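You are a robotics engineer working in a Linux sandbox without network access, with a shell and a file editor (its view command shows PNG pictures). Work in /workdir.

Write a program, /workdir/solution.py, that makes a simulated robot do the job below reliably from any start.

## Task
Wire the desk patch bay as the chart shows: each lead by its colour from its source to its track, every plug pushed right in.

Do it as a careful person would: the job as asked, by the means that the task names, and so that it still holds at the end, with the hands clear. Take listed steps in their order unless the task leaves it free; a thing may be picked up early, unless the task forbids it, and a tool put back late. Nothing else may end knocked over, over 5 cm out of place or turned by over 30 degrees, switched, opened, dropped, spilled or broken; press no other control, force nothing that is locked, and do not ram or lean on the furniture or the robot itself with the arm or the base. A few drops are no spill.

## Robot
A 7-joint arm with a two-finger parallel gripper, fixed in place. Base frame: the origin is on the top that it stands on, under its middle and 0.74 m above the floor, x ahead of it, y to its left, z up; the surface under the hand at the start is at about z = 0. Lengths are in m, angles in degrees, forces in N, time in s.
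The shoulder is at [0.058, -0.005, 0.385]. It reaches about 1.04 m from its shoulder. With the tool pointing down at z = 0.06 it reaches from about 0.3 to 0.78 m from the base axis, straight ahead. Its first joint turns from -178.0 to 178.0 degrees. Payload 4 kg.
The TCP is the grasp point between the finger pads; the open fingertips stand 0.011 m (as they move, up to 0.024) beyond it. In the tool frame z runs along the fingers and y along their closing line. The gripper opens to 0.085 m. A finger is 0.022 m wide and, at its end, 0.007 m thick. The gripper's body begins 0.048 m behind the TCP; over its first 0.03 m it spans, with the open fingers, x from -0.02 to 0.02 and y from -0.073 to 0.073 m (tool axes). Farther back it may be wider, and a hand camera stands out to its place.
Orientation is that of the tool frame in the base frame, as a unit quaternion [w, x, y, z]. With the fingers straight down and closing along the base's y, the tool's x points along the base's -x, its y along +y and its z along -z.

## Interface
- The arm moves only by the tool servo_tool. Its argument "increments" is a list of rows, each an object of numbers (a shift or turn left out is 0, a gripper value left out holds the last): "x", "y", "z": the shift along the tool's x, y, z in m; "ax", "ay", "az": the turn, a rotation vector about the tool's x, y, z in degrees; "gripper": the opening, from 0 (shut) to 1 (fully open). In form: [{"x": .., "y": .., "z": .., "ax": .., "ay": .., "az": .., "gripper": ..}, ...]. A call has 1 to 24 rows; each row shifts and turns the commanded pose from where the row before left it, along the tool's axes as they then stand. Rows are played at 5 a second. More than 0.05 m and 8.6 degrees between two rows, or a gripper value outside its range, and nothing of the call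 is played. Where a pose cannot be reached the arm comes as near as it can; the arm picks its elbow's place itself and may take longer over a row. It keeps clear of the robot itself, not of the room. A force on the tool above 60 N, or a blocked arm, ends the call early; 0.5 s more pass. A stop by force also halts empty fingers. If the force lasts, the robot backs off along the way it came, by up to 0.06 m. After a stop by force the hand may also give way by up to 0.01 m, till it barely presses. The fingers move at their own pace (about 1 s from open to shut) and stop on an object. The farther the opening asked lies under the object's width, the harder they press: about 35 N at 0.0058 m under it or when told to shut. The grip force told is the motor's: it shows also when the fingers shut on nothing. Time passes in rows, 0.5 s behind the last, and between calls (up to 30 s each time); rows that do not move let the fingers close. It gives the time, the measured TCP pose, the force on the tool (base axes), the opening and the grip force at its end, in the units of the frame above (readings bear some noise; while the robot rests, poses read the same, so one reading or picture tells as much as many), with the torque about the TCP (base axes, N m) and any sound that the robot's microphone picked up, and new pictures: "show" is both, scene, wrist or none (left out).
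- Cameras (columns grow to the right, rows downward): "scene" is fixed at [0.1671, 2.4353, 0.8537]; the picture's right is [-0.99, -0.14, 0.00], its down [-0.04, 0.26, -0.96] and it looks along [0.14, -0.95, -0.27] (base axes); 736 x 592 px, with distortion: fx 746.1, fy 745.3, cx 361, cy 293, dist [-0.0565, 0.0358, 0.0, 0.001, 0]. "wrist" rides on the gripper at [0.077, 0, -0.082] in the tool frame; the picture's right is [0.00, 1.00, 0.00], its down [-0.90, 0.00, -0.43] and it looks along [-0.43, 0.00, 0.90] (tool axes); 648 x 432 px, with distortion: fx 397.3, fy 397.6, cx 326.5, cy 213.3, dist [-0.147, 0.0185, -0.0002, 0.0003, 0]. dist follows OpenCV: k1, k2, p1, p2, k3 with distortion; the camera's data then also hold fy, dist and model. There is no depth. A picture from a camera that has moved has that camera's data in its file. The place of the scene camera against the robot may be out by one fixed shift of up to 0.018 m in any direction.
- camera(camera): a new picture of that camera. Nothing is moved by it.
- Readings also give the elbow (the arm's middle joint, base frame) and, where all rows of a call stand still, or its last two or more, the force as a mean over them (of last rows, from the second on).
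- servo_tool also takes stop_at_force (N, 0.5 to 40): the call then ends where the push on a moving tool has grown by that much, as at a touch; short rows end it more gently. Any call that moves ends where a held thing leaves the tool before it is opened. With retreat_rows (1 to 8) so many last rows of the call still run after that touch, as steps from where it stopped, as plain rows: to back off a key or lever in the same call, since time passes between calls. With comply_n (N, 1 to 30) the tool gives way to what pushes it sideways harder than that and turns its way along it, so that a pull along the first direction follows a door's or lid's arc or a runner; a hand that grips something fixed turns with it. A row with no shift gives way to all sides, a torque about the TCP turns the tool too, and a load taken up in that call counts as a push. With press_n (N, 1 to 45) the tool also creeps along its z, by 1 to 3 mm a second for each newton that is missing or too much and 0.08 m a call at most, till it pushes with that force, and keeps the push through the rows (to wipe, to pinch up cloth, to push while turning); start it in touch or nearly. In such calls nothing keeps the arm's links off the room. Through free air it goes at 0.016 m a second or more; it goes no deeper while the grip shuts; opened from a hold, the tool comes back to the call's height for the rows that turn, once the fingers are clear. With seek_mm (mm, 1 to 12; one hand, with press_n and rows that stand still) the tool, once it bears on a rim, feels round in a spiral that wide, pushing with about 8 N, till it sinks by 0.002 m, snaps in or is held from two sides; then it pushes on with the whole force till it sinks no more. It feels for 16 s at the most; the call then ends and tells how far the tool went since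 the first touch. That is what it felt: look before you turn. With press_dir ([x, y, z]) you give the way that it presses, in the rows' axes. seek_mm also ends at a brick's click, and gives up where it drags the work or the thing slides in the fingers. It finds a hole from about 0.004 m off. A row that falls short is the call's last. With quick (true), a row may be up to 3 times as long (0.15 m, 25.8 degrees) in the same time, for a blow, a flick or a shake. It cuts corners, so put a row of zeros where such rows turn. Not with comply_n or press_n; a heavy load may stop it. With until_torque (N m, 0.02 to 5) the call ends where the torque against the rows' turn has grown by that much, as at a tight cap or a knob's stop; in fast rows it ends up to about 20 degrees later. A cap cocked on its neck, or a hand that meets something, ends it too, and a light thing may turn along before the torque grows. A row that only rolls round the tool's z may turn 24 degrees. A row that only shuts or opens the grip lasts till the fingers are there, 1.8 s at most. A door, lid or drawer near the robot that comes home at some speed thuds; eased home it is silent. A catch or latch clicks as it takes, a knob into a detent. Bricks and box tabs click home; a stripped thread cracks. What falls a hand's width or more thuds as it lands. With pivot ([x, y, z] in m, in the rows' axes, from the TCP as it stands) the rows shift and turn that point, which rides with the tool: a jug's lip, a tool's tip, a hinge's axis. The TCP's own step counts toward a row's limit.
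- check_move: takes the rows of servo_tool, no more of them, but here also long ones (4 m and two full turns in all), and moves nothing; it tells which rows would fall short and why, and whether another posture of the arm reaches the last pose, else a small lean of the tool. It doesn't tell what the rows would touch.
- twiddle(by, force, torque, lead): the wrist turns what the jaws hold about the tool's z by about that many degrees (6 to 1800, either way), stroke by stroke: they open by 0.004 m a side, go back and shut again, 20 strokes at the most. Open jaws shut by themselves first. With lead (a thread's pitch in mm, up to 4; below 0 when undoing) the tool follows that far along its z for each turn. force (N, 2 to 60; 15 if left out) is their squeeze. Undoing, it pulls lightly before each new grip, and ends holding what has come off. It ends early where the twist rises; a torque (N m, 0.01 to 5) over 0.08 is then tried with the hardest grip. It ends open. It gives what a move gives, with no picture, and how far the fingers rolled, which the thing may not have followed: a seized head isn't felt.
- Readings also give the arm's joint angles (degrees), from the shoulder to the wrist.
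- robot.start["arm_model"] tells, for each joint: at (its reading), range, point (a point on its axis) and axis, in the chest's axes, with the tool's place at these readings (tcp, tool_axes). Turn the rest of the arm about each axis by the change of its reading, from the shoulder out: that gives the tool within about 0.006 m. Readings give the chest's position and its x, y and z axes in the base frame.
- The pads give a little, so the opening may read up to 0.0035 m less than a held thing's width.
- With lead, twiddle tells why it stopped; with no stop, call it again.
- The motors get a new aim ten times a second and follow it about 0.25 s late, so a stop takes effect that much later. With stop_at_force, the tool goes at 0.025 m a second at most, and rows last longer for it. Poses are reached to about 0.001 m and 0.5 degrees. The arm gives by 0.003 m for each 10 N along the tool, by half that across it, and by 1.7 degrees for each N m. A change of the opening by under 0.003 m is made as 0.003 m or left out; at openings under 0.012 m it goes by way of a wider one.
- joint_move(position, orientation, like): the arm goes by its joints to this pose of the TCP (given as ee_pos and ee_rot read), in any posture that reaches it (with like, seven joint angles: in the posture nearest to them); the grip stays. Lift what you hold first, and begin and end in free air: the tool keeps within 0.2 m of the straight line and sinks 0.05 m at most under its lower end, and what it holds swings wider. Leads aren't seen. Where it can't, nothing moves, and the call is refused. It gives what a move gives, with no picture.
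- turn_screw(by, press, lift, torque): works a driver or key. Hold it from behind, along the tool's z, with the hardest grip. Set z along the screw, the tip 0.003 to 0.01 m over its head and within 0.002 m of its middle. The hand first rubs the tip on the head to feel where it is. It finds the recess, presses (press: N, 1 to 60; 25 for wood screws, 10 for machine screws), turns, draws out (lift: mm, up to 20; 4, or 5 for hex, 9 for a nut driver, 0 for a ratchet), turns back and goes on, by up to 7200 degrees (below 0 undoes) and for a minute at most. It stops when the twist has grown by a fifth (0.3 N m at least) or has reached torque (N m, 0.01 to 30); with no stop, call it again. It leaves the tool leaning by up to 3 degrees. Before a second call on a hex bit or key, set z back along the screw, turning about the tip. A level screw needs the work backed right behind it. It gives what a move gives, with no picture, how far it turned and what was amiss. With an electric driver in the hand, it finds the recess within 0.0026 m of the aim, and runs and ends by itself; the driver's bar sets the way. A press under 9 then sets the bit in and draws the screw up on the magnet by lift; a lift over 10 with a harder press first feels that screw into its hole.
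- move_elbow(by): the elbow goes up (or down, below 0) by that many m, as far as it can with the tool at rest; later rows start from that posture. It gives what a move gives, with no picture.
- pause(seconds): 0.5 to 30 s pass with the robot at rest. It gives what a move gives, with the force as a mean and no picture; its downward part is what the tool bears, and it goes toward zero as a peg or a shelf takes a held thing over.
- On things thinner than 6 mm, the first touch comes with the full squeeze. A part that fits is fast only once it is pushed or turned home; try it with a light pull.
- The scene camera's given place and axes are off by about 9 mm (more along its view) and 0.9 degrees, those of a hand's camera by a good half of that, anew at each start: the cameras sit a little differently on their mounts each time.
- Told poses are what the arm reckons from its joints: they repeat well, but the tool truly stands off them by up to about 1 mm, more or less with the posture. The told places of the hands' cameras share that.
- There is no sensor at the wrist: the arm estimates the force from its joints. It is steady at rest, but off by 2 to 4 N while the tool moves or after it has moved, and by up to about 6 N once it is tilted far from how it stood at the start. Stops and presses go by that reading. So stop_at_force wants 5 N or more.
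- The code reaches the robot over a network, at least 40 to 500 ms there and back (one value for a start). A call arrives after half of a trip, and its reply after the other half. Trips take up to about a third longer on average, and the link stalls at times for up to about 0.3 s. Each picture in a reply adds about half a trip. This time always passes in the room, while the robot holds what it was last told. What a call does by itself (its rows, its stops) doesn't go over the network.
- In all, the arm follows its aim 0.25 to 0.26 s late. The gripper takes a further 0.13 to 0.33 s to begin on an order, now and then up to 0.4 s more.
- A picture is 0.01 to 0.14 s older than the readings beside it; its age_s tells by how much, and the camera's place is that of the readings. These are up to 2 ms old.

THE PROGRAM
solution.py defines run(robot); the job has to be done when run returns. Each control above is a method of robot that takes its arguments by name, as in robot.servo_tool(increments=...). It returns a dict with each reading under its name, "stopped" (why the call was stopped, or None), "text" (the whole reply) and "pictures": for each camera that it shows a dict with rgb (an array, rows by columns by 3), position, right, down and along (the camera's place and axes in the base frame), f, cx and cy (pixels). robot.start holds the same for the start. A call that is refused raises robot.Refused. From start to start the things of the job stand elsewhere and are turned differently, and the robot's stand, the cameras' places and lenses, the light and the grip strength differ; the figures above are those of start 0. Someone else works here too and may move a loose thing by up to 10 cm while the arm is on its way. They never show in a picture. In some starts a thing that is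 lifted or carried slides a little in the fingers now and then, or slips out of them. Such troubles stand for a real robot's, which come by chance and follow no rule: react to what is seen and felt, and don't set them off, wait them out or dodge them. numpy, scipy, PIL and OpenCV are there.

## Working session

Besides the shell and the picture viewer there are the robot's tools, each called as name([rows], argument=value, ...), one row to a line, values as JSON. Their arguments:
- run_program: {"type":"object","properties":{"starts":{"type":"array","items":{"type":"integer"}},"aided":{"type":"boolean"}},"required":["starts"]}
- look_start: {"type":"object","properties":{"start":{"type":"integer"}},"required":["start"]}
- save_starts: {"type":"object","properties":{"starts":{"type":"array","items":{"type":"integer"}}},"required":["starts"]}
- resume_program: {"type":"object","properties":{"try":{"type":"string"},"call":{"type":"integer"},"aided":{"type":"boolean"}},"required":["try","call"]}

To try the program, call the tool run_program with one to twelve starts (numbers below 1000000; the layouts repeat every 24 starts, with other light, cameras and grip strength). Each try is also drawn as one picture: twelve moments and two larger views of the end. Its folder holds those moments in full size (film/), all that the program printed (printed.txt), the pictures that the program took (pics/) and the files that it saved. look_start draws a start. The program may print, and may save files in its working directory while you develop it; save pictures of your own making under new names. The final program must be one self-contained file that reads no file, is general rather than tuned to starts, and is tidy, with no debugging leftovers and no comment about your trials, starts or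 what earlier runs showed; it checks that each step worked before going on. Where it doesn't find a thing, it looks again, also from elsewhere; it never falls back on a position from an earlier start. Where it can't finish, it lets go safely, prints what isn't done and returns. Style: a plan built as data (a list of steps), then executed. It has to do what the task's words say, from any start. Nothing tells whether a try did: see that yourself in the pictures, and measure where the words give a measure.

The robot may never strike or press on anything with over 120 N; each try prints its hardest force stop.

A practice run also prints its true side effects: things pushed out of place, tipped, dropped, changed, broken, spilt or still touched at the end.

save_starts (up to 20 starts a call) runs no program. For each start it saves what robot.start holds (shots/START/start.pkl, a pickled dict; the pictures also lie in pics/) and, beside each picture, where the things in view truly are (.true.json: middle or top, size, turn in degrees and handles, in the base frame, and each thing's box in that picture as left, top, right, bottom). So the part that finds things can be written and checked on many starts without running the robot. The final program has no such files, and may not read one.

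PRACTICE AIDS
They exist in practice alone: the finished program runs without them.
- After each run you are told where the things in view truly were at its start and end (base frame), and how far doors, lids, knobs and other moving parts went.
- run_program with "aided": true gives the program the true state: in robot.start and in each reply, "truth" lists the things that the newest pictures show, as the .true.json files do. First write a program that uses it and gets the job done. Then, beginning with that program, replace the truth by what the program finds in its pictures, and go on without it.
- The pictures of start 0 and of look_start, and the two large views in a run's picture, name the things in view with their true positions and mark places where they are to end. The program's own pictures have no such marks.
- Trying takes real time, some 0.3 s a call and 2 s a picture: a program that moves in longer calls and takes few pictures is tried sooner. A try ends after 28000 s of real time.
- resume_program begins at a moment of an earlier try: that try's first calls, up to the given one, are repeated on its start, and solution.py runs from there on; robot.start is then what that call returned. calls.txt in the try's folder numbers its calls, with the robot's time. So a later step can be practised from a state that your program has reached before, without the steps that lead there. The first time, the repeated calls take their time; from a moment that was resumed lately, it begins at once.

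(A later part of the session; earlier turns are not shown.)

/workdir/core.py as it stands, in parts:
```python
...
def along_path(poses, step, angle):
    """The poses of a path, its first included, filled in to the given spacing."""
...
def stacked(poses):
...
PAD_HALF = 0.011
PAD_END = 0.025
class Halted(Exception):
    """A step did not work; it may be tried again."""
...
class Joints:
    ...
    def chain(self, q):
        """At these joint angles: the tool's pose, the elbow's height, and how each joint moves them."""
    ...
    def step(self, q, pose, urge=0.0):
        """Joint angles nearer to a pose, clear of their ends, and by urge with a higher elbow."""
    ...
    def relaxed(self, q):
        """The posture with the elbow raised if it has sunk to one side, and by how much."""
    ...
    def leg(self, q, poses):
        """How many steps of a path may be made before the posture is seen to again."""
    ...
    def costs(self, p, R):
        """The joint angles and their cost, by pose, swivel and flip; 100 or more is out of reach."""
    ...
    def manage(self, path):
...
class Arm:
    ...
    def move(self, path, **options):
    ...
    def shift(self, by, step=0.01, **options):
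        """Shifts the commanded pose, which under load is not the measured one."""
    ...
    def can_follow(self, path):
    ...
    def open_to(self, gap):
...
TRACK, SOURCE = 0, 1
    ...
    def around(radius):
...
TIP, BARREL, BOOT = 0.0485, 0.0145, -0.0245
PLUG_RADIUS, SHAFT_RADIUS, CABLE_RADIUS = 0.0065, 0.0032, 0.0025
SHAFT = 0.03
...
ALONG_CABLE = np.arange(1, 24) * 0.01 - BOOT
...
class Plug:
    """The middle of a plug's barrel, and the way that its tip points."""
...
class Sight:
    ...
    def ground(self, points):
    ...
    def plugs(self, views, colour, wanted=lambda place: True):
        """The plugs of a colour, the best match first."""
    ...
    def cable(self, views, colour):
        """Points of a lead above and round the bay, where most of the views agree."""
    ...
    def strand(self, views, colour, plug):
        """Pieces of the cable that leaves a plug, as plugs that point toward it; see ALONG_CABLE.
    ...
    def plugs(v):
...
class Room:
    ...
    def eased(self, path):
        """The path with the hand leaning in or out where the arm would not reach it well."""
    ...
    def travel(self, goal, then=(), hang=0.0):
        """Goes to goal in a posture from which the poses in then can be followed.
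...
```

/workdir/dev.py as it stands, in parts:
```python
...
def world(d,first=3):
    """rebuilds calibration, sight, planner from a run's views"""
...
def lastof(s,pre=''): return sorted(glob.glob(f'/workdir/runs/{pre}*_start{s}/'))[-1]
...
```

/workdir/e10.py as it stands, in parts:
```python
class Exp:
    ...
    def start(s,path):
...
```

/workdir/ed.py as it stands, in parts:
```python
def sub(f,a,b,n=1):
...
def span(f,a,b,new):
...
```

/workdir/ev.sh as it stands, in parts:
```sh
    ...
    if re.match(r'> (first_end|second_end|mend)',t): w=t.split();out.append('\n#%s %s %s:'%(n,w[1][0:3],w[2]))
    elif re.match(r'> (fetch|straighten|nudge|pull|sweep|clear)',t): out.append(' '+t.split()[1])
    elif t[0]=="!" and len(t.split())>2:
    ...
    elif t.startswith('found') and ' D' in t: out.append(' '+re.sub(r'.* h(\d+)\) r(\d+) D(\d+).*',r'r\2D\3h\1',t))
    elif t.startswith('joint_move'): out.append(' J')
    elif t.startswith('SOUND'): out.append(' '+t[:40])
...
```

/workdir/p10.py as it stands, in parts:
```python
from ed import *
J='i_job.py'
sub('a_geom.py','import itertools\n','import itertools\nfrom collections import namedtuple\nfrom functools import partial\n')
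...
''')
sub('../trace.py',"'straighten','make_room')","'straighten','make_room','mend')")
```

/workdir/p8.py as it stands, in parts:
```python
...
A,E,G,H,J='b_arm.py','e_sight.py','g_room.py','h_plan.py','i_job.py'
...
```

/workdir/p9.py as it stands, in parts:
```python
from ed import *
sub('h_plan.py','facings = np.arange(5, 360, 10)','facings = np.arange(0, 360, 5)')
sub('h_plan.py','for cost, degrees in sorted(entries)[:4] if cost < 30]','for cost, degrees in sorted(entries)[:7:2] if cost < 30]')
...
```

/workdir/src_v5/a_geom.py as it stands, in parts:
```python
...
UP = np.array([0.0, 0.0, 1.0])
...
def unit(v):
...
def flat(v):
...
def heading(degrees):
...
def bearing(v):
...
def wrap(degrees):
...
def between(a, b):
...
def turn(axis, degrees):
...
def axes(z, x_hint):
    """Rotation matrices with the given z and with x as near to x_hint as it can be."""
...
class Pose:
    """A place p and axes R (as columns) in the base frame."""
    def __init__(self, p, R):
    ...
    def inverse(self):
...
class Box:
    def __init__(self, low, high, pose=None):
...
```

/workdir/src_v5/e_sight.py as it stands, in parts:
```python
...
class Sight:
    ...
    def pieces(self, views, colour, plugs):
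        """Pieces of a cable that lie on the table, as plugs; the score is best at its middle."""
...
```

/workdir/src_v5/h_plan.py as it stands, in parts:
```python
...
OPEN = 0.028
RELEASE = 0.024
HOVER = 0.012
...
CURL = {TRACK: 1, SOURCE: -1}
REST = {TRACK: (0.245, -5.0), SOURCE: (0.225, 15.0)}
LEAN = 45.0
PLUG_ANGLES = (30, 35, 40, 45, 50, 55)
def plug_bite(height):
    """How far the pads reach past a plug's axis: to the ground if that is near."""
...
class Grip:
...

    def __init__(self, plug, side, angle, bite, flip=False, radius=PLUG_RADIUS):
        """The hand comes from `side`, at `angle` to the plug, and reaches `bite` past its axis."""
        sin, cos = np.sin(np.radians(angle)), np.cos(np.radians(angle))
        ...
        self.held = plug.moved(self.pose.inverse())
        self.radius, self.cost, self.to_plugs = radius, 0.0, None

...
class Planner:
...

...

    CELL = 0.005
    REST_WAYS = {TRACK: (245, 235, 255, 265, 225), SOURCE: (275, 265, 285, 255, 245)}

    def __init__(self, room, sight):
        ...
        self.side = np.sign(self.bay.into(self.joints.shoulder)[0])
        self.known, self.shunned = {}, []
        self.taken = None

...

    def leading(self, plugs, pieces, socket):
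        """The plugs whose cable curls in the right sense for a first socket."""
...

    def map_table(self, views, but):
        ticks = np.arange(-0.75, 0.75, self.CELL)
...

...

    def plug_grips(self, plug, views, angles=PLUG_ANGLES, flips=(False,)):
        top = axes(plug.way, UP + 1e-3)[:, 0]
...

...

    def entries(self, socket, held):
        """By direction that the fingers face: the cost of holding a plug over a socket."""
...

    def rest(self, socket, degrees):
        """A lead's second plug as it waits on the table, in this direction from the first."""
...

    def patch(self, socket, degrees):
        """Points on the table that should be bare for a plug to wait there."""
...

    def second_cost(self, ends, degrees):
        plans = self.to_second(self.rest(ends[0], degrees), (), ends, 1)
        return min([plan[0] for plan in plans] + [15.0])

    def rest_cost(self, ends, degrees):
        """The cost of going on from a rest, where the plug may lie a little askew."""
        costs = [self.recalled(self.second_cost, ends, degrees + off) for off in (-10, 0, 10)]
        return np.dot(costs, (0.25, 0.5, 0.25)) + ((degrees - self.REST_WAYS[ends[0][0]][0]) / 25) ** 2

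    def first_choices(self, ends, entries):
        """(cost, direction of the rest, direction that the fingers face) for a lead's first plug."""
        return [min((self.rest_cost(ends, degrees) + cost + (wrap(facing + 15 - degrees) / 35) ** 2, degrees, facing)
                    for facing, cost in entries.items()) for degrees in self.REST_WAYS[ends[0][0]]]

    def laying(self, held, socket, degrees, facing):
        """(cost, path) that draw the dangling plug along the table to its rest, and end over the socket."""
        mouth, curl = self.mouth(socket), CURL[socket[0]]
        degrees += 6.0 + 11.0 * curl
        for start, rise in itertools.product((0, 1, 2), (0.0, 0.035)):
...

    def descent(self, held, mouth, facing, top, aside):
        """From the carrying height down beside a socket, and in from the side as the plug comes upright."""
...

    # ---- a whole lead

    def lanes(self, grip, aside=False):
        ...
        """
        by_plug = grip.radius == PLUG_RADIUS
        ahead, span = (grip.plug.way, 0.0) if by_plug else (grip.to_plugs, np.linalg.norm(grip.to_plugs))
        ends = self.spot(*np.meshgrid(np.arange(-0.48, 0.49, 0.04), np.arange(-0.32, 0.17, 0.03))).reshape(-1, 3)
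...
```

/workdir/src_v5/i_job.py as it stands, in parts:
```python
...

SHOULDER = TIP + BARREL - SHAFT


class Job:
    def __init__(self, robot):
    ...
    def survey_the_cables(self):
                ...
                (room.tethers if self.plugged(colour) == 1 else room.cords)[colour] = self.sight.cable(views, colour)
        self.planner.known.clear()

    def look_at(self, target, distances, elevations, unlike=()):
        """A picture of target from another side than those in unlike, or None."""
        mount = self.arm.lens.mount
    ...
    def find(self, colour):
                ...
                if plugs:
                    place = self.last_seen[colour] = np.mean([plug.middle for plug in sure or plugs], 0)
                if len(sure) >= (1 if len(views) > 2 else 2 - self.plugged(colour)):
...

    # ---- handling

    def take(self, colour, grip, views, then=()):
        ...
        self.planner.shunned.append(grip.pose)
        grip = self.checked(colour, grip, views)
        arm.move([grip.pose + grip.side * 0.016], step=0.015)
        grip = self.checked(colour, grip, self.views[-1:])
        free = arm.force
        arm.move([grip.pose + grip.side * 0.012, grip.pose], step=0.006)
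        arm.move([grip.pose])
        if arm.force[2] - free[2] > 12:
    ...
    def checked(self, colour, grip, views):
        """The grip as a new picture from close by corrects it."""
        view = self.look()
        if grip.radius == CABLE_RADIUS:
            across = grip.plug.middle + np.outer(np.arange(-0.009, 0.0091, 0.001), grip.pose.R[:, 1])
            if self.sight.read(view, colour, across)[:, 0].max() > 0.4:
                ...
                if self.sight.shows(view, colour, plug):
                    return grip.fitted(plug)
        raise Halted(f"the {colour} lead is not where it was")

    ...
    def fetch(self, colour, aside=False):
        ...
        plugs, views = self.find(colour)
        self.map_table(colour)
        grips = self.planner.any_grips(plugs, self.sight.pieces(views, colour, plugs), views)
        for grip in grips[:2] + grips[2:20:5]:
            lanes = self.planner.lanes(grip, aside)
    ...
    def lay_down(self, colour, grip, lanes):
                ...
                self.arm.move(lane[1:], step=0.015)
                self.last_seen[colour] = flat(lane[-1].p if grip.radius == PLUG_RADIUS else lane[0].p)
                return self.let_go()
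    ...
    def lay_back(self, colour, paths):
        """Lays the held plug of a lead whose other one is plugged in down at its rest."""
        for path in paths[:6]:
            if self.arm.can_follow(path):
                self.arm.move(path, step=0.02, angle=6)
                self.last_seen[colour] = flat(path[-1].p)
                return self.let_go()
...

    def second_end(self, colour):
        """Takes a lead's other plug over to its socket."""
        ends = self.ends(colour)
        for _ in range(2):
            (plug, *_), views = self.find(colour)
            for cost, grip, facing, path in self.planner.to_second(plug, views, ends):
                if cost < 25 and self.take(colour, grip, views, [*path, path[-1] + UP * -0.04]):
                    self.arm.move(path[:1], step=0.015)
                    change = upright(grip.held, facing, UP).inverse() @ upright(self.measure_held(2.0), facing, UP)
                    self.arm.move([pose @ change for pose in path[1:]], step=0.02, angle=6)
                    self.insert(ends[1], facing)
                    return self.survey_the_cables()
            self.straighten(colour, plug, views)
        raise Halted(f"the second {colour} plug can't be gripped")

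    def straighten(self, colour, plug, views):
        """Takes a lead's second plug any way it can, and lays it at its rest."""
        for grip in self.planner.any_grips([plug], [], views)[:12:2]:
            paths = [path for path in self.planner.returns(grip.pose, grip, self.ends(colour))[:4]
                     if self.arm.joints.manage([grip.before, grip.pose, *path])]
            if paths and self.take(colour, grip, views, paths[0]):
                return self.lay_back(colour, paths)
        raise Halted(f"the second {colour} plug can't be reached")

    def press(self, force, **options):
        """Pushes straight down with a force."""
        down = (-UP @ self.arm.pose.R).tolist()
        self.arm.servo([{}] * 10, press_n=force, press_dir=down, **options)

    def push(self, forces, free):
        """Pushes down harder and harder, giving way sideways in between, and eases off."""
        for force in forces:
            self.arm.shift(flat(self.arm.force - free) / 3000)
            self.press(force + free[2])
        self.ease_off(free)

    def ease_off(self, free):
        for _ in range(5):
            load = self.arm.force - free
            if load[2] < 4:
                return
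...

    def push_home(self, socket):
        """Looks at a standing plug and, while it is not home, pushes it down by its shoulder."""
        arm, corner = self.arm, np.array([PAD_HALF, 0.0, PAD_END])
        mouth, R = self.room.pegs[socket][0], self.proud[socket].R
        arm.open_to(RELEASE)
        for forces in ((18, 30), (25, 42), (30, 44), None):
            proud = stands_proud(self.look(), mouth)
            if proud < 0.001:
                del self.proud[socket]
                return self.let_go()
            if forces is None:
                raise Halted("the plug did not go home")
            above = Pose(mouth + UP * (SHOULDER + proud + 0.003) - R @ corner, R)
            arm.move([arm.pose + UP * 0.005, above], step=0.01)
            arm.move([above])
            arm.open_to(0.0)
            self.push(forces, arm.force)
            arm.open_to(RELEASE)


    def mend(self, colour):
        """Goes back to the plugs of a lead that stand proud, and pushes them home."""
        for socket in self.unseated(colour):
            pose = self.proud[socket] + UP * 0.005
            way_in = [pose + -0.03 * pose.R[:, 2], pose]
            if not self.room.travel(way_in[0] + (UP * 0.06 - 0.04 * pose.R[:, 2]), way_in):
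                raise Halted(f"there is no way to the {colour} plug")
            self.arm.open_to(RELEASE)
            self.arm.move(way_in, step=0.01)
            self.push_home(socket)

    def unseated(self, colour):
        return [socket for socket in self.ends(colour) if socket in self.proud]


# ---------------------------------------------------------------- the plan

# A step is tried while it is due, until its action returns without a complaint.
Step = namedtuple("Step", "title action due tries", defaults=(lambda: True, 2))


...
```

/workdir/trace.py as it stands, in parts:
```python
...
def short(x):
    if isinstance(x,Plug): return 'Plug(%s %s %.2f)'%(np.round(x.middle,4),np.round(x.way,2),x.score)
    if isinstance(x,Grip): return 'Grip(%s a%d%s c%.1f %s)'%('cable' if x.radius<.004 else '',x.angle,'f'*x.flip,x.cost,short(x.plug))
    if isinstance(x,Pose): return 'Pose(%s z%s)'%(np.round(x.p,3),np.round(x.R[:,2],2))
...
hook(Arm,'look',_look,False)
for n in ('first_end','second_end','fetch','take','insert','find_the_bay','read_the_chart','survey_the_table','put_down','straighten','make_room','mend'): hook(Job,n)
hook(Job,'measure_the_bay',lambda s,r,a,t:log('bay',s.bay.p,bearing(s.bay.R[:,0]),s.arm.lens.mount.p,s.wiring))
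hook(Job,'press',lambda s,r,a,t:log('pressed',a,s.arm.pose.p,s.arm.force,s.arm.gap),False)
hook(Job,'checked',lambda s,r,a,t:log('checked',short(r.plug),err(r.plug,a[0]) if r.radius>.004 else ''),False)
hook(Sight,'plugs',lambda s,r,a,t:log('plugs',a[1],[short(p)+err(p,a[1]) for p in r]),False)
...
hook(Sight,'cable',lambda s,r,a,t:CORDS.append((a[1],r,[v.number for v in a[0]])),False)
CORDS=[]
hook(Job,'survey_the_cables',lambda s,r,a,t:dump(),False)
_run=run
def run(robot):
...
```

View /workdir/runs/035_start2/film.png

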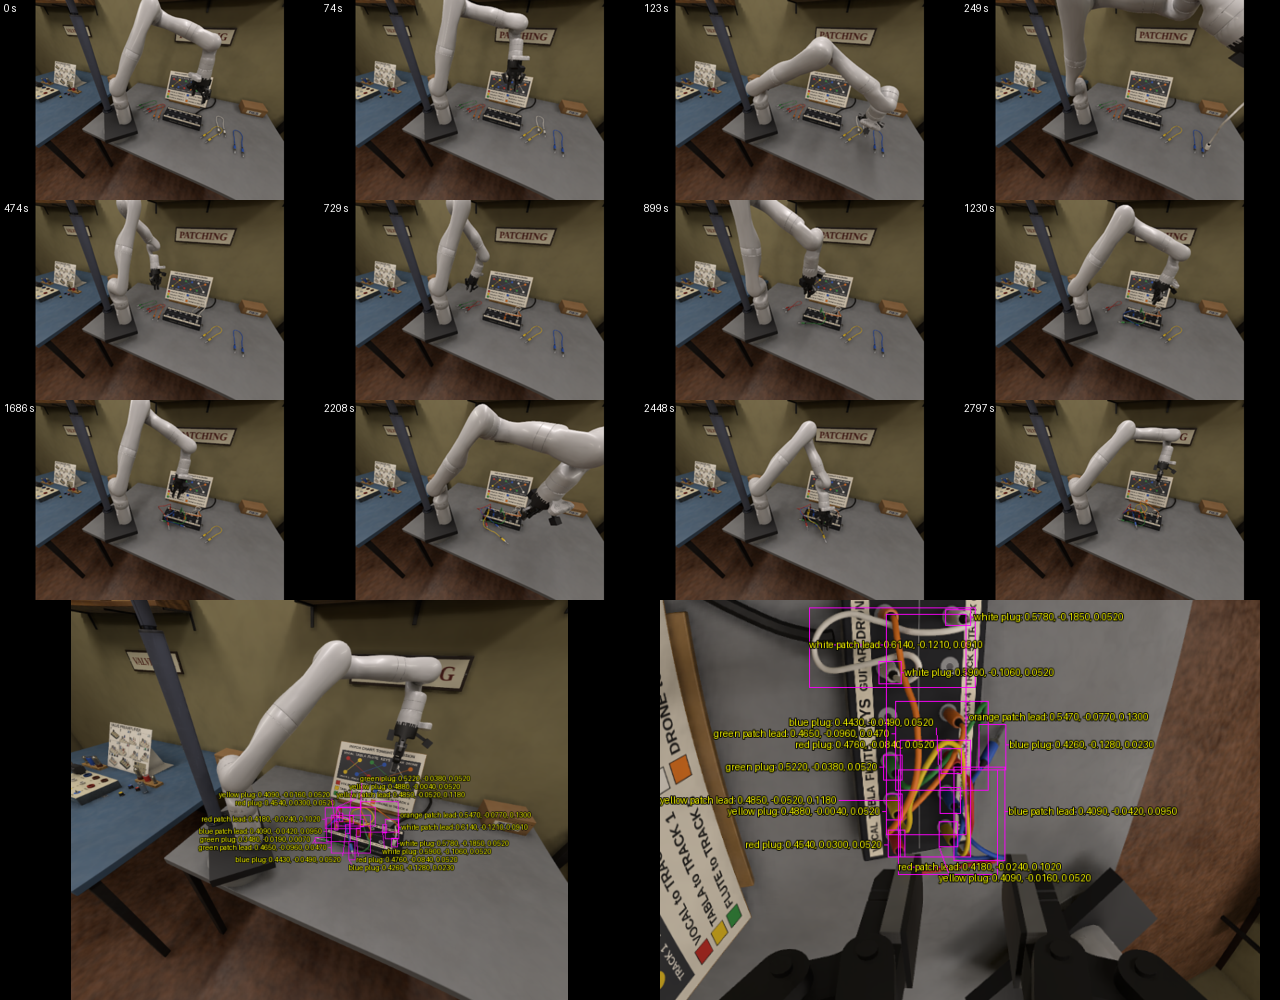

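```bash
cd /workdir; cat > p12.py <<'E'
from ed import *
H='h_plan.py'
sub(H,"REST = {TRACK: (0.245, -5.0), SOURCE: (0.225, 15.0)}","REST = {TRACK: (0.235, -18.0), SOURCE: (0.215, 25.0)}")
sub(H,'''    def __init__(self, plug, side, angle, bite, flip=False, radius=PLUG_RADIUS):
        """The hand comes from `side`, at `angle` to the plug, and reaches `bite` past its axis."""''','''    def __init__(self, plug, side, angle, bite, flip=False, reach=0.0):
        """The hand comes from `side`, at `angle` to the plug, and reaches `bite` past its axis.

        A piece of cable is given as a plug too, with how far along the cable it is as `reach`.
        """''')
sub(H,"self.radius, self.cost, self.to_plugs = radius, 0.0, None","self.reach, self.radius = reach, CABLE_RADIUS if reach else PLUG_RADIUS\n        self.cost, self.to_plugs = 0.0, None")
sub(H,"REST_WAYS = {TRACK: (245, 235, 255, 265, 225), SOURCE: (275, 265, 285, 255, 245)}","REST_WAYS = {TRACK: (245, 235, 255, 265, 275), SOURCE: (278, 268, 288, 258)}")
sub(H,"self.known, self.shunned = {}, []","self.known, self.shunned, self.tried_rests = {}, [], []")
span(H,'    def leading(','    def map_table','''    def curls_well(self, strand, socket):
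        """Whether a plug's cable curls in the right sense for a first socket."""
        bearings = bearing(np.array([piece.way for piece in strand[6:] if piece.score > 0.5]).reshape(-1, 3))
        return CURL[socket[0]] * self.side * wrap(np.diff(bearings)).sum() < -60

''')
span(H,'    def plug_grips(','    def entries(','''    def around(self, plug, angles, flips, reach=0.0):
        """Yields grips from above on a plug, or on a piece of cable so far along it."""
        height = plug.middle[2] - self.sight.ground(plug.middle)
        bite = min(height + 0.001, 0.012) if reach else plug_bite(height)
        rolls = (0,) if height < 0.014 else range(-180, 180, 20)
        skews = range(-36, 37, 18) if reach and height < 0.014 else (0,)
        for roll, skew, angle, flip in itertools.product(rolls, skews, angles, flips):
            part = Plug(plug.middle, turn(UP, skew) @ plug.way)
            grip = Grip(part, turn(part.way, roll) @ axes(part.way, UP + 1e-3)[:, 0], angle, bite, flip, reach)
            grip.cost = (skew / 36) ** 2 + 0.7 * flip * (angle > 90)
            if grip.pose.R[2, 2] < -0.3:
                yield grip

    def plug_grips(self, plug, views):
        return self.priced(list(self.around(plug, PLUG_ANGLES, (False,))), OPEN, views)

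    def any_grips(self, plugs, strands, views, tethered=False):
        """Grips that are good enough to move a lead: on a plug from any side, or on the cable.

        A tethered lead is best taken near its loose plug, and a loose lead at its middle.
        """
        angles, flips = range(30, 151, 15), (False, True)
        on_plugs = [grip for plug in plugs for grip in self.around(plug, angles, flips)]
        on_cable, count = [], 13 if tethered else 17
        for piece, reach in itertools.chain(*(zip(strand[2:count:2], ALONG_CABLE[2::2]) for strand in strands)):
            for grip in self.around(piece, angles, flips, reach) if piece.score > 1.5 else ():
                grip.cost += 1.5 + abs(grip.angle - 90) / 35 + 15 * abs(reach - (0.05 if tethered else 0.18))
                grip.to_plugs = flat(np.mean([plug.middle for plug in plugs], 0) - piece.middle)
                on_cable.append(grip)
        grips = self.priced(on_plugs, OPEN, views) + self.priced(on_cable, OPEN, views)
        return sorted(grips, key=lambda grip: grip.cost)

''')
span(H,'    def rest(self','    def patch(','''    def rest(self, socket, degrees, reach=0.0):
        """A lead's second plug as it waits on the table, in this direction from the first.

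        With reach, it is the piece of its cable that is so far along.
        """
        out, skew = REST[socket[0]]
        rise = 0.45 * max(reach - 0.03, 0.0)
        return Plug(flat(self.mouth(socket)) + self.way(degrees) * (out - 0.65 * reach) + UP * (PLUG_RADIUS + rise),
                    self.way(degrees + skew * (1 - 4 * reach)) - UP * min(10 * rise, 0.3))

''')
span(H,'    def second_cost(','    def laying(','''    def second_cost(self, ends, degrees):
        plans = self.to_second(self.rest(ends[0], degrees), (), ends, 1)
        return min([plan[0] for plan in plans] + [35.0])

    def rest_costs(self, ends):
        """By direction of a rest: the cost of going on from there, where the plug may lie a little off."""
        ways = self.REST_WAYS[ends[0][0]]
        return {degrees: ((degrees - ways[0]) / 25) ** 2 + np.dot(
            [self.recalled(self.second_cost, ends, degrees + off) for off in (-10, 0, 10)], (0.25, 0.5, 0.25))
            for degrees in ways}

    def first_choices(self, ends, entries):
        """(cost, direction of the rest, direction that the fingers face) for a lead's first plug."""
        rests, ahead = self.rest_costs(ends), 17.5 - 7.5 * CURL[ends[0][0]]
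        return [min(((later - min(rests.values())) / 2 + cost + (wrap(facing + ahead - degrees) / 35) ** 2,
                     degrees, facing) for facing, cost in entries.items()) for degrees, later in rests.items()]

''')
sub(H,"degrees += 6.0 + 11.0 * curl","degrees += 4.0 + 18.0 * curl")
span(H,'    def descent(','    # ---- a whole lead','''    def descent(self, held, mouth, facing, top, aside, lean):
        """From the carrying height down beside a socket, and in from the side as the plug comes upright."""
        beside = mouth - facing * aside
        return [*self.room.eased([upright(held, facing, flat(beside) + UP * top, lean),
                                  upright(held, facing, flat(beside) + UP * min(top - 0.02, 0.12), lean / 3)]),
                upright(held, facing, beside + UP * (HOVER + 0.008), aside * 200),
                upright(held, facing, mouth + UP * HOVER)]

    def orbits(self, start, goal, anchor, height, tilted, reach=0.0):
        """(cost, path) that take a tethered plug round its anchor toward goal, the hand upright or tilted.

        The cost is that of the twist that this puts into the cable.
        """
        anchor = flat(self.mouth(anchor))
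        first, last = flat(start.p) - anchor, flat(goal.p) - anchor
        yaw = bearing(start.R[:, 1]) + 90
        turned = wrap(bearing(goal.R[:, 1]) + 90 - bearing(last) - yaw + bearing(first))
        height = min(height, 0.32 - reach)
        widest = min(np.interp(height, (0.14, 0.26), (0.2, 0.12)), np.sqrt((0.28 - reach) ** 2 - (height - 0.09) ** 2))
        radii = (min(np.linalg.norm(first), widest), widest * 0.8, min(np.linalg.norm(last), widest))
        swing = wrap(bearing(last) - bearing(first))
        for swing in [swing] + [swing - 360 * np.sign(swing)] * bool(abs(swing) > 120):
            path = []
            for t in np.arange(6) / 6:
                place = anchor + heading(bearing(first) + swing * t) * np.interp(t, (0, 0.4, 1), radii)
                down = unit(start.R[:, 2] * (1 - t) + goal.R[:, 2] * t) if tilted else -UP
                path.append(Pose(place + UP * max(height - 0.04 * (t == 0), start.p[2]),
                                 turn(np.cross(down, UP), between(down, -UP))
                                 @ axes(-UP, heading(yaw + (swing + turned) * t))))
            yield (((turned - swing) / 120) ** 2 + 0.5 * tilted,
                   [start + (UP * 0.04 - unit(first) * 0.01), *self.room.eased(path)])

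    def crossings(self, grip, ends, facing):
        """Yields (cost, path) that take a tethered plug over the cables to its socket, the best first."""
        for tilted in (False, True):
            options = []
            for top, aside in itertools.product((0.1, 0.135, 0.17, 0.205), (0.04, 0.01)):
                lean = max(grip.angle - 35, 10) if tilted else LEAN
                descent = self.descent(grip.held, self.mouth(ends[1]), facing, top, aside, lean)
                for cost, path in self.orbits(grip.pose, descent[0], ends[0], top + 0.045, tilted):
                    cost += self.carry_cost(grip.held, path + descent[:3]) + 8 * top - 20 * aside
                    options.append((cost, path + descent))
            yield from (option for option in sorted(options, key=lambda option: option[0])[:3] if option[0] < 50)

    def to_second(self, plug, views, ends, count=5):
        """(cost, grip, facing, path) for a lead's second plug, the cheapest first."""
        first, second = ends
        home = self.mouth(first) - self.mouth(second)
        inward = self.way(90.0 if second[0] == TRACK else 270.0)
        pairs = []
        for grip in self.plug_grips(plug, views):
            entries = [(cost + wrapping(self.way(degrees), home) + between(self.way(degrees), inward) / 45, degrees)
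                       for degrees, cost in self.recalled(self.usual_entries, second, grip.angle).items()]
            grip.cost += wrapping(np.cross(UP, grip.pose.R[:, 1]), flat(plug.middle - self.mouth(first)))
            pairs += [(grip.cost + cost + abs(grip.angle - 40) / 30, grip, self.way(degrees))
                      for cost, degrees in sorted(entries)[:7:3] if cost < 30]
        plans = []
        for cost, grip, facing in sorted(pairs, key=lambda pair: pair[0])[:4 + 4 * count]:
            for extra, path in self.crossings(grip, ends, facing):
                if self.joints.manage([grip.before, grip.pose, *path]):
                    plans.append((cost + extra, grip, facing, path))
                    break
            if len(plans) == count:
                break
        return sorted(plans, key=lambda plan: plan[0])

    def returns(self, start, grip, ends):
        """Paths that lay a tethered plug at a rest, the cheapest first."""
        anchor, options, rests = ends[0], [], self.rest_costs(ends)
        for degrees, there in rests.items():
            rest = self.rest(anchor, degrees, grip.reach)
            laid = Grip(rest, axes(rest.way, UP)[:, 0], grip.angle, 0.0, grip.flip).pose + UP * 0.002
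            above = laid + (UP * 0.05 - flat(rest.way) * 0.02)
            there += 5 * sum(np.linalg.norm(laid.p - place) < 0.03 for place in self.tried_rests) - min(rests.values())
            for height, tilted in itertools.product((0.12, 0.17, 0.23), (False, True)):
                for cost, path in self.orbits(start, laid, anchor, height, tilted, grip.reach):
                    path += [above, laid]
                    options.append((there + cost / 3 + self.carry_cost(grip.held, path) + 4 * height, path))
        return [path for cost, path in sorted(options, key=lambda option: option[0]) if cost < 70]

''')
sub(H,"by_plug = grip.radius == PLUG_RADIUS\n        ahead, span = (grip.plug.way, 0.0) if by_plug else (grip.to_plugs, np.linalg.norm(grip.to_plugs))","ahead, span = (grip.to_plugs, np.linalg.norm(grip.to_plugs)) if grip.reach else (grip.plug.way, 0.0)")

J='i_job.py'
sub(J,"        self.planner.known.clear()\n\n    def look_at","        self.planner.known.clear()\n        self.planner.tried_rests.clear()\n\n    def look_at")
sub(J,"np.mean([plug.middle for plug in sure or plugs], 0)","np.mean([plug.at(-0.03) for plug in sure or plugs], 0)")
sub(J,"    # ---- handling\n",'''    def trace(self, colour, plugs, views):
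        """The cable from each plug on; adds pictures to the views until they show most of it."""
        middle = np.mean([plug.at(-0.08) for plug in plugs], 0)
        for last in (False, False, True):
            strands = [self.sight.strand(views, colour, plug) for plug in plugs]
            if last or np.mean([piece.score > 1.5 for strand in strands for piece in strand]) > 0.8:
                return strands
            views += filter(None, [self.look_at(middle, (0.38, 0.44), (55, 70, 85), views[-2:])])

    # ---- handling
''')
sub(J,'''        grip = self.checked(colour, grip, views)
        arm.move([grip.pose + grip.side * 0.016], step=0.015)
        grip = self.checked(colour, grip, self.views[-1:])
''','''        grip = self.checked(colour, grip, views)
        if grip is None:
            raise Halted(f"the {colour} lead is not where it was")
        arm.move([grip.pose + grip.side * 0.016], step=0.015)
        grip = self.checked(colour, grip, self.views[-1:]) or grip
''')
sub(J,'"""The grip as a new picture from close by corrects it."""','"""The grip as a new picture from close by corrects it; None if that doesn\'t show the lead."""')
sub(J,"        if grip.radius == CABLE_RADIUS:\n            across","        if grip.reach:\n            across")
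sub(J,'''                    return grip.fitted(plug)
        raise Halted(f"the {colour} lead is not where it was")''','''                    return grip.fitted(plug)
        return None''')
sub(J,'''        self.map_table(colour)
        grips = self.planner.any_grips(plugs, self.sight.pieces(views, colour, plugs), views)
''','''        strands = self.trace(colour, plugs, views)
        self.map_table(colour)
        grips = self.planner.any_grips(plugs, strands, views)
''')
sub(J,"flat(lane[-1].p if grip.radius == PLUG_RADIUS else lane[0].p)","flat(lane[0 if grip.reach else -1].p)")
sub(J,'''        for path in paths[:6]:
            if self.arm.can_follow(path):
                self.arm.move(path, step=0.02, angle=6)
''','''        for path in paths[:20]:
            if self.arm.can_follow(path):
                self.arm.move(path, step=0.02, angle=6)
                self.planner.tried_rests.append(path[-1].p)
''')
sub(J,'''            self.map_table(colour)
            fit = planner.leading(plugs, self.sight.pieces(views, colour, plugs), ends[0]) or plugs * (attempt > 1)
''','''            strands = self.trace(colour, plugs, views)
            self.map_table(colour)
            fit = [plug for plug, strand in zip(plugs, strands)
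                   if planner.curls_well(strand, ends[0])] or plugs * (attempt > 2)
''')
span(J,'    def second_end(','    def press(','''    def second_end(self, colour):
        """Takes a lead's other plug over to its socket, by way of a better place if it lies awkwardly."""
        ends = self.ends(colour)
        for slack in (8, 14, 50):
            (plug, *_), views = self.find(colour)
            plans = self.planner.to_second(plug, views, ends)
            limit = min(self.planner.rest_costs(ends).values()) + slack
            if self.carry_over(colour, [plan for plan in plans if plan[0] < limit], views):
                return
            if not self.straighten(colour, plug, views):
                if self.carry_over(colour, plans, views):
                    return
                break
        raise Halted(f"the second {colour} plug can't be gripped")

    def carry_over(self, colour, plans, views):
        """Puts a lead's second plug in by the first of the plans that the arm can do."""
        for _, grip, facing, path in plans:
            if self.take(colour, grip, views, [*path, path[-1] + UP * -0.04]):
                self.arm.move(path[:1], step=0.015)
                change = upright(grip.held, facing, UP).inverse() @ upright(self.measure_held(2.0), facing, UP)
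                self.arm.move([pose @ change for pose in path[1:]], step=0.02, angle=6)
                self.insert(self.ends(colour)[1], facing)
                self.survey_the_cables()
                return True
        return False

    def straighten(self, colour, plug, views):
        """Takes a lead's second plug, or the cable near it, any way it can and lays it at a rest."""
        grips = self.planner.any_grips([plug], self.trace(colour, [plug], views), views, tethered=True)
        for grip in grips[:4] + grips[4:100:6]:
            paths = self.planner.returns(grip.pose, grip, self.ends(colour))
            paths = [path for path in paths[:4] + paths[4:16:3]
                     if self.arm.joints.manage([grip.before, grip.pose, *path])]
            if paths and self.take(colour, grip, views, paths[0]):
                self.lay_back(colour, paths)
                return True
        return False

''')
sub(J,"press_n=force,","press_n=min(force, 45.0),")
sub(J,"SHOULDER = TIP + BARREL - SHAFT\n","SHOULDER = TIP + BARREL - SHAFT\n# The fingertips' lowest edge while the hand holds a plug upright, in the tool's frame.\nCORNER = np.array([PAD_HALF, 0.0, PAD_END])\n")
span(J,'    def push_home(','    def unseated(','''    def push_home(self, socket):
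        """Looks at a standing plug and, while it is not home, pushes it down by its shoulder."""
        arm, mouth, R = self.arm, self.room.pegs[socket][0], self.proud[socket].R
        foot = Pose(mouth - R @ CORNER, R)
        arm.open_to(RELEASE)
        for count, force in enumerate((29, 33, 42, 44, None)):
            proud = stands_proud(self.look(), mouth)
            if proud < 0.001:
                del self.proud[socket]
                return self.let_go()
            if force is None:
                raise Halted("the plug did not go home")
            if count and abs(proud - 2 * CABLE_RADIUS) < 0.0018:
                self.comb(foot)
            above = foot + UP * (SHOULDER + proud + 0.003)
            arm.move([arm.pose + UP * 0.005, above], step=0.01)
            arm.move([above])
            arm.open_to(0.0)
            self.push((0.6 * force, force), arm.force)
            arm.open_to(RELEASE)

    def comb(self, foot):
        """Scrapes the fingertips away from a plug's foot, to draw out a cable from under its collar."""
        arm, ahead = self.arm, unit(flat(foot.R[:, 2]))
        for way, gap in ((ahead, RELEASE), (-ahead, RELEASE), (ahead / 5, 0.04)):
            arm.open_to(0.017)
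            arm.move([foot + (UP * 0.01 - way * 0.004)], step=0.01)
            arm.shift(UP * -0.0095, 0.003, stop_at_force=6)
            arm.shift(way * 0.024, 0.004, stop_at_force=18)
            arm.open_to(gap)
            arm.shift(UP * 0.012)
        arm.open_to(RELEASE)

    def mend(self, colour):
        """Goes back to the plugs of a lead that stand proud, and pushes them home."""
        for socket in self.unseated(colour):
            pose = self.proud[socket] + UP * 0.005
            way_in = [pose + (UP * 0.06 - 0.07 * pose.R[:, 2]), pose + -0.03 * pose.R[:, 2], pose]
            if not any(self.room.travel(way_in[0] + UP * rise, way_in) for rise in (0.0, 0.06, 0.12)):
                raise Halted(f"there is no way to the {colour} plug")
            self.arm.open_to(RELEASE)
            self.arm.move(way_in, step=0.01)
            self.push_home(socket)

''')
T='../trace.py'
sub(T,"lambda s,r,a,t:log('checked',short(r.plug),err(r.plug,a[0]) if r.radius>.004 else '')","lambda s,r,a,t:log('checked',r and short(r.plug),err(r.plug,a[0]) if r and r.radius>.004 else '')")
sub(T,"'make_room','mend')","'make_room','mend','comb')")
sub(T,"'cable' if x.radius<.004 else ''","'cable%d'%(x.reach*100) if x.reach else ''")
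sub(T,"CORDS=[]\n","CORDS=[]\nhook(Job,'trace',lambda s,r,a,t:log('traced',[(''.join(str(int(np.clip(q.score+.5,0,9))) for q in S),int(sum(wrap(bearing(b.way)-bearing(a.way)) for a,b in zip(S[6:],S[7:])))) for S in r]),False)\n")
sub('../ev.sh',"sweep|clear)","sweep|comb)")
sub('../ev.sh',"    elif t.startswith('joint_move'): out.append(' J')","    elif t.startswith('joint_move'): out.append('' if out[-1] in (' J','') else ' J')\n    elif t.startswith('> take') and 'cable' in t: out.append(' c'+re.search(r'cable(\\d+)',t)[1])")
E
python3 p12.py && ./build.sh trace.py; grep -n "def turn" -A4 src/a_geom.py; grep -n "def unit" -A4 src/a_geom.py; grep -n "def axes" -A6 src/a_geom.py
(timeout 500 python3 t35.py 0 > o1.txt 2>&1 &) ; timeout 500 python3 t35.py 1 > o2.txt 2>&1; sleep 5; cat o1.txt o2.txt | grep -v entries
```

```text
44:def turn(axis, degrees):
45-    return Rotation.from_rotvec(unit(axis) * np.radians(degrees)).as_matrix()
46-
47-
48-def axes(z, x_hint):
18:def unit(v):
19-    v = np.asarray(v, float)
20-    return v / np.maximum(np.linalg.norm(v, axis=-1, keepdims=True), 1e-12)
21-
22-
48:def axes(z, x_hint):
49-    """Rotation matrices with the given z and with x as near to x_hint as it can be."""
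50-    z = unit(z)
51-    x = unit(x_hint - z * np.sum(z * x_hint, -1, keepdims=True))
52-    z = np.broadcast_to(z, x.shape)
53-    return np.stack([x, np.cross(z, x), z], -1)
54-
start 0 shoulder [ 0.42 -0.21  0.34]
     210: g0.1/55 T1 f90 | 230: g0.2/55 T1 f90 | 250: g0.7/55 T2 f90 | 270: g0.4/55 T1 f90 | 290: g0.7/55 T2 f90 | 310: g- X
     210: g0.6/55 T10 f260 | 230: g1.2/55 T10 f265 | 250: g0.1/55 T11 f260 | 270: g0.0/55 T11 f260 | 290: g0.0/55 T10 f260 | 310: g0.2/55 T11 f265
     210: g- X | 230: g- X | 250: g8.6/55 T18 f95 | 270: g4.4/55 T14 f95 | 290: g1.8/55 T11 f95 | 310: g- X
     210: g- X | 230: g0.0/55 T3 f270 | 250: g0.6/55 X | 270: g0.1/55 T2 f270 | 290: g0.0/55 T2 f270 | 310: g0.1/55 T3 f270
     210: g- X | 230: g- X | 250: g9.3/55 T25 f100 | 270: g5.3/55 T20 f100 | 290: g6.0/45 T21 f100 | 310: g7.1/55 T23 f100
start 1 shoulder [ 0.48 -0.27  0.34]
     210: g- X | 230: g- X | 250: g- X | 270: g2.2/55 T3 f90 | 290: g0.8/55 T2 f90 | 310: g- X
     210: g1.0/55 T10 f65 | 230: g0.8/55 T5 f245 | 250: g3.7/50 T7 f245 | 270: g0.6/55 T9 f245 | 290: g2.4/55 T8 f245 | 310: g1.8/50 X
     210: g- X | 230: g18.1/55 T34 f75 | 250: g14.5/55 T30 f75 | 270: g11.6/55 T26 f75 | 290: g9.0/55 T23 f75 | 310: g- X
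     210: g- X | 230: g0.0/55 T4 f260 | 250: g1.0/55 T5 f270 | 270: g2.4/40 T9 f265 | 290: g0.3/45 T7 f265 | 310: g0.2/55 T5 f260
     210: g- X | 230: g- X | 250: g12.9/55 T28 f110 | 270: g4.8/55 T19 f110 | 290: g1.9/55 T17 f110 | 310: g0.6/55 T16 f110
     210: g- X | 230: g0.1/55 X | 250: g1.0/35 T10 f270 | 270: g0.4/40 T14 f270 | 290: g0.1/55 T11 f260 | 310: g3.8/55 T14 f260
```

```bash
cd /workdir; cat > t36.py <<'E'
from t35 import *
def track(J,q,path):
    poses=along_path(path,.03,7);out=[]
    while len(poses)>1:
        q=J.relaxed(q)[0];count=J.leg(q,poses)
        for k,pose in enumerate(poses[1:count+1]):
            q,miss=J.step(J.step(q,pose)[0],pose);out.append(np.int32(q))
            if miss>.04 or J.slack(q).min()<3 or q[3]<19: return out,len(poses)-k,miss
        poses=poses[count:]
    return out,0,0
for s,c,D in (('0','green',250),('1','yellow',230)):
    d=lastof(s,'035');w=world(d);arm,V,room,sight,pl=w;J=arm.joints
    S=load_state(w,d,second_states(d)[c]);a,b=ends_of(pl,S,c);p=at(pl,a,D,D-25)
    for g in pl.plug_grips(p,())[:6:3]:
        C=list(pl.crossings(g,(a,b),pl.way(270.)));print(s,c,g.angle,round(g.cost,1),len(C))
        path=[g.before,g.pose,*C[-1][1]]
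        q,cost=J.costs(*stacked(path[:1]))
        for f in (0,1):
            k=cost[0,:,f].argmin()
            if cost[0,k,f]>100: continue
            o,left,miss=track(J,q[0,k,f],path);print(' left',left,round(miss,3),*[x.tolist() for x in o[::max(len(o)//3,1)]+o[-1:]])
E
python3 t36.py | tr -d ' ' | cut -c1-200
```

```text
0green550.66
left230.001[-38,56,-21,132,-139,23,-146][-50,51,-33,131,-133,11,-151][-77,46,-64,121,-160,-24,-136][-73,48,-60,104,-168,-44,-162][-70,45,-53,101,-177,-46,-160]
left130.002[-21,53,0,132,59,-38,8][-36,28,-1,129,111,-36,-38][-26,35,17,100,133,-65,-121][-24,49,32,76,132,-89,-176]
0green401.36
left340.011[-40,65,-6,133,-115,49,-154][-39,68,-7,130,-117,49,-152][-46,56,-11,133,-106,42,-164][-52,47,-13,133,-92,39,-178]
left130.002[-35,65,0,133,66,-55,22][-45,37,0,131,99,-51,-13][-31,36,15,103,126,-65,-112][-24,47,32,78,132,-86,-174]
1yellow550.16
left00[-37,57,-24,123,118,50,-159][-16,41,-10,105,63,42,-88][-10,60,-28,65,48,84,-14][11,81,4,32,24,108,35][11,83,6,32,25,109,35]
left130.002[-20,53,-1,124,-53,-33,5][-5,39,10,117,-103,-23,60][-11,49,-15,84,-131,-62,134][-8,62,-28,61,-132,-89,176]
1yellow450.76
left230.002[3,61,21,128,141,34,151][12,55,29,129,137,26,154][44,52,70,123,138,-15,164][38,50,62,102,169,-40,164][35,47,56,99,177,-43,162]
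left130.002[-13,59,0,127,-51,-49,-7][0,34,2,128,-85,-39,23][-6,39,-13,94,-129,-64,123][-8,53,-28,66,-134,-92,176]
```

```bash
cd /workdir; cat > t41.py <<'E'
from t35 import *
for a in sys.argv[1:]:
    s,c,k0,k1=a.split(':');d=lastof(s,'035');w=world(d);arm,V,room,sight,pl=w;vs=V[int(k0):int(k1)+1];J=arm.joints
    S=load_state(w,d,second_states(d)[c]);sight.pegs=room.pegs;ends=ends_of(pl,S,c);t0=time.time()
    p=sight.plugs(vs,c)[0];st=sight.strand(vs,c,p);G=pl.any_grips([p],[st],vs,True)
    print(a,len(G),'rests',{k:round(v) for k,v in pl.rest_costs(ends).items()},'%.0fs'%(time.time()-t0));n=0
    for g in G[:4]+G[4:100:6]:
        P=pl.returns(g.pose,g,ends);ok=[x for x in P[:4]+P[4:16:3] if J.manage([g.before,g.pose,*x])]
        print('  r%d a%d%s c%.1f z%.0f: %d/%d'%(g.reach*100,g.angle,'f'*g.flip,g.cost,g.plug.middle[2]*1000,len(ok),len(P)),end='');n+=bool(ok)
        if n==2: break
    print('  %.0fs'%(time.time()-t0),flush=True)
E
grep -A12 "#354 > second_end" runs/035_start1/log.txt | grep view | cut -c1-30
(timeout 500 python3 t41.py 7:blue:87:91 7:white:202:204 > o1.txt 2>&1 &) ; timeout 500 python3 t41.py 2:blue:141:143 1:white:69:72 > o2.txt 2>&1; sleep 15; cat o1.txt o2.txt
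```

```text
 557.9 #358 view 65 [ 0.44 -0.
 561.3 #361 view 66 [ 0.49 -0.
 569.5 #368 view 67 [ 0.49 -0.
7:blue:87:91 3 rests {278: 13, 268: 16, 288: 13, 258: 19} 4s
  r15 a60f c4.8 z30: 8/24  r15 a60 c4.8 z30: 8/24  5s
7:white:202:204 293 rests {245: 11, 235: 12, 255: 11, 265: 11, 275: 10} 20s
  r7 a90 c1.9 z83: 8/30  r9 a90 c2.2 z95: 8/30  23s
2:blue:141:143 385 rests {245: 23, 235: 31, 255: 19, 265: 19, 275: 15} 27s
  r7 a90 c2.1 z81: 8/30  r5 a75 c2.3 z67: 8/30  29s
1:white:69:72 4 rests {278: 4, 268: 5, 288: 3, 258: 7} 2s
  r5 a75 c2.1 z45: 8/24  r5 a75f c2.7 z45: 8/24  3s
```

```bash
cd /workdir; sed -i 's/count = \[\], 13 if tethered else 17/count = [], 15 if tethered else 17/' src/h_plan.py; ./build.sh trace.py; python3 -m pyflakes core.py 2>/dev/null | head; grep -n "leading\|\.pieces" core.py
```

```text
(no output)
```

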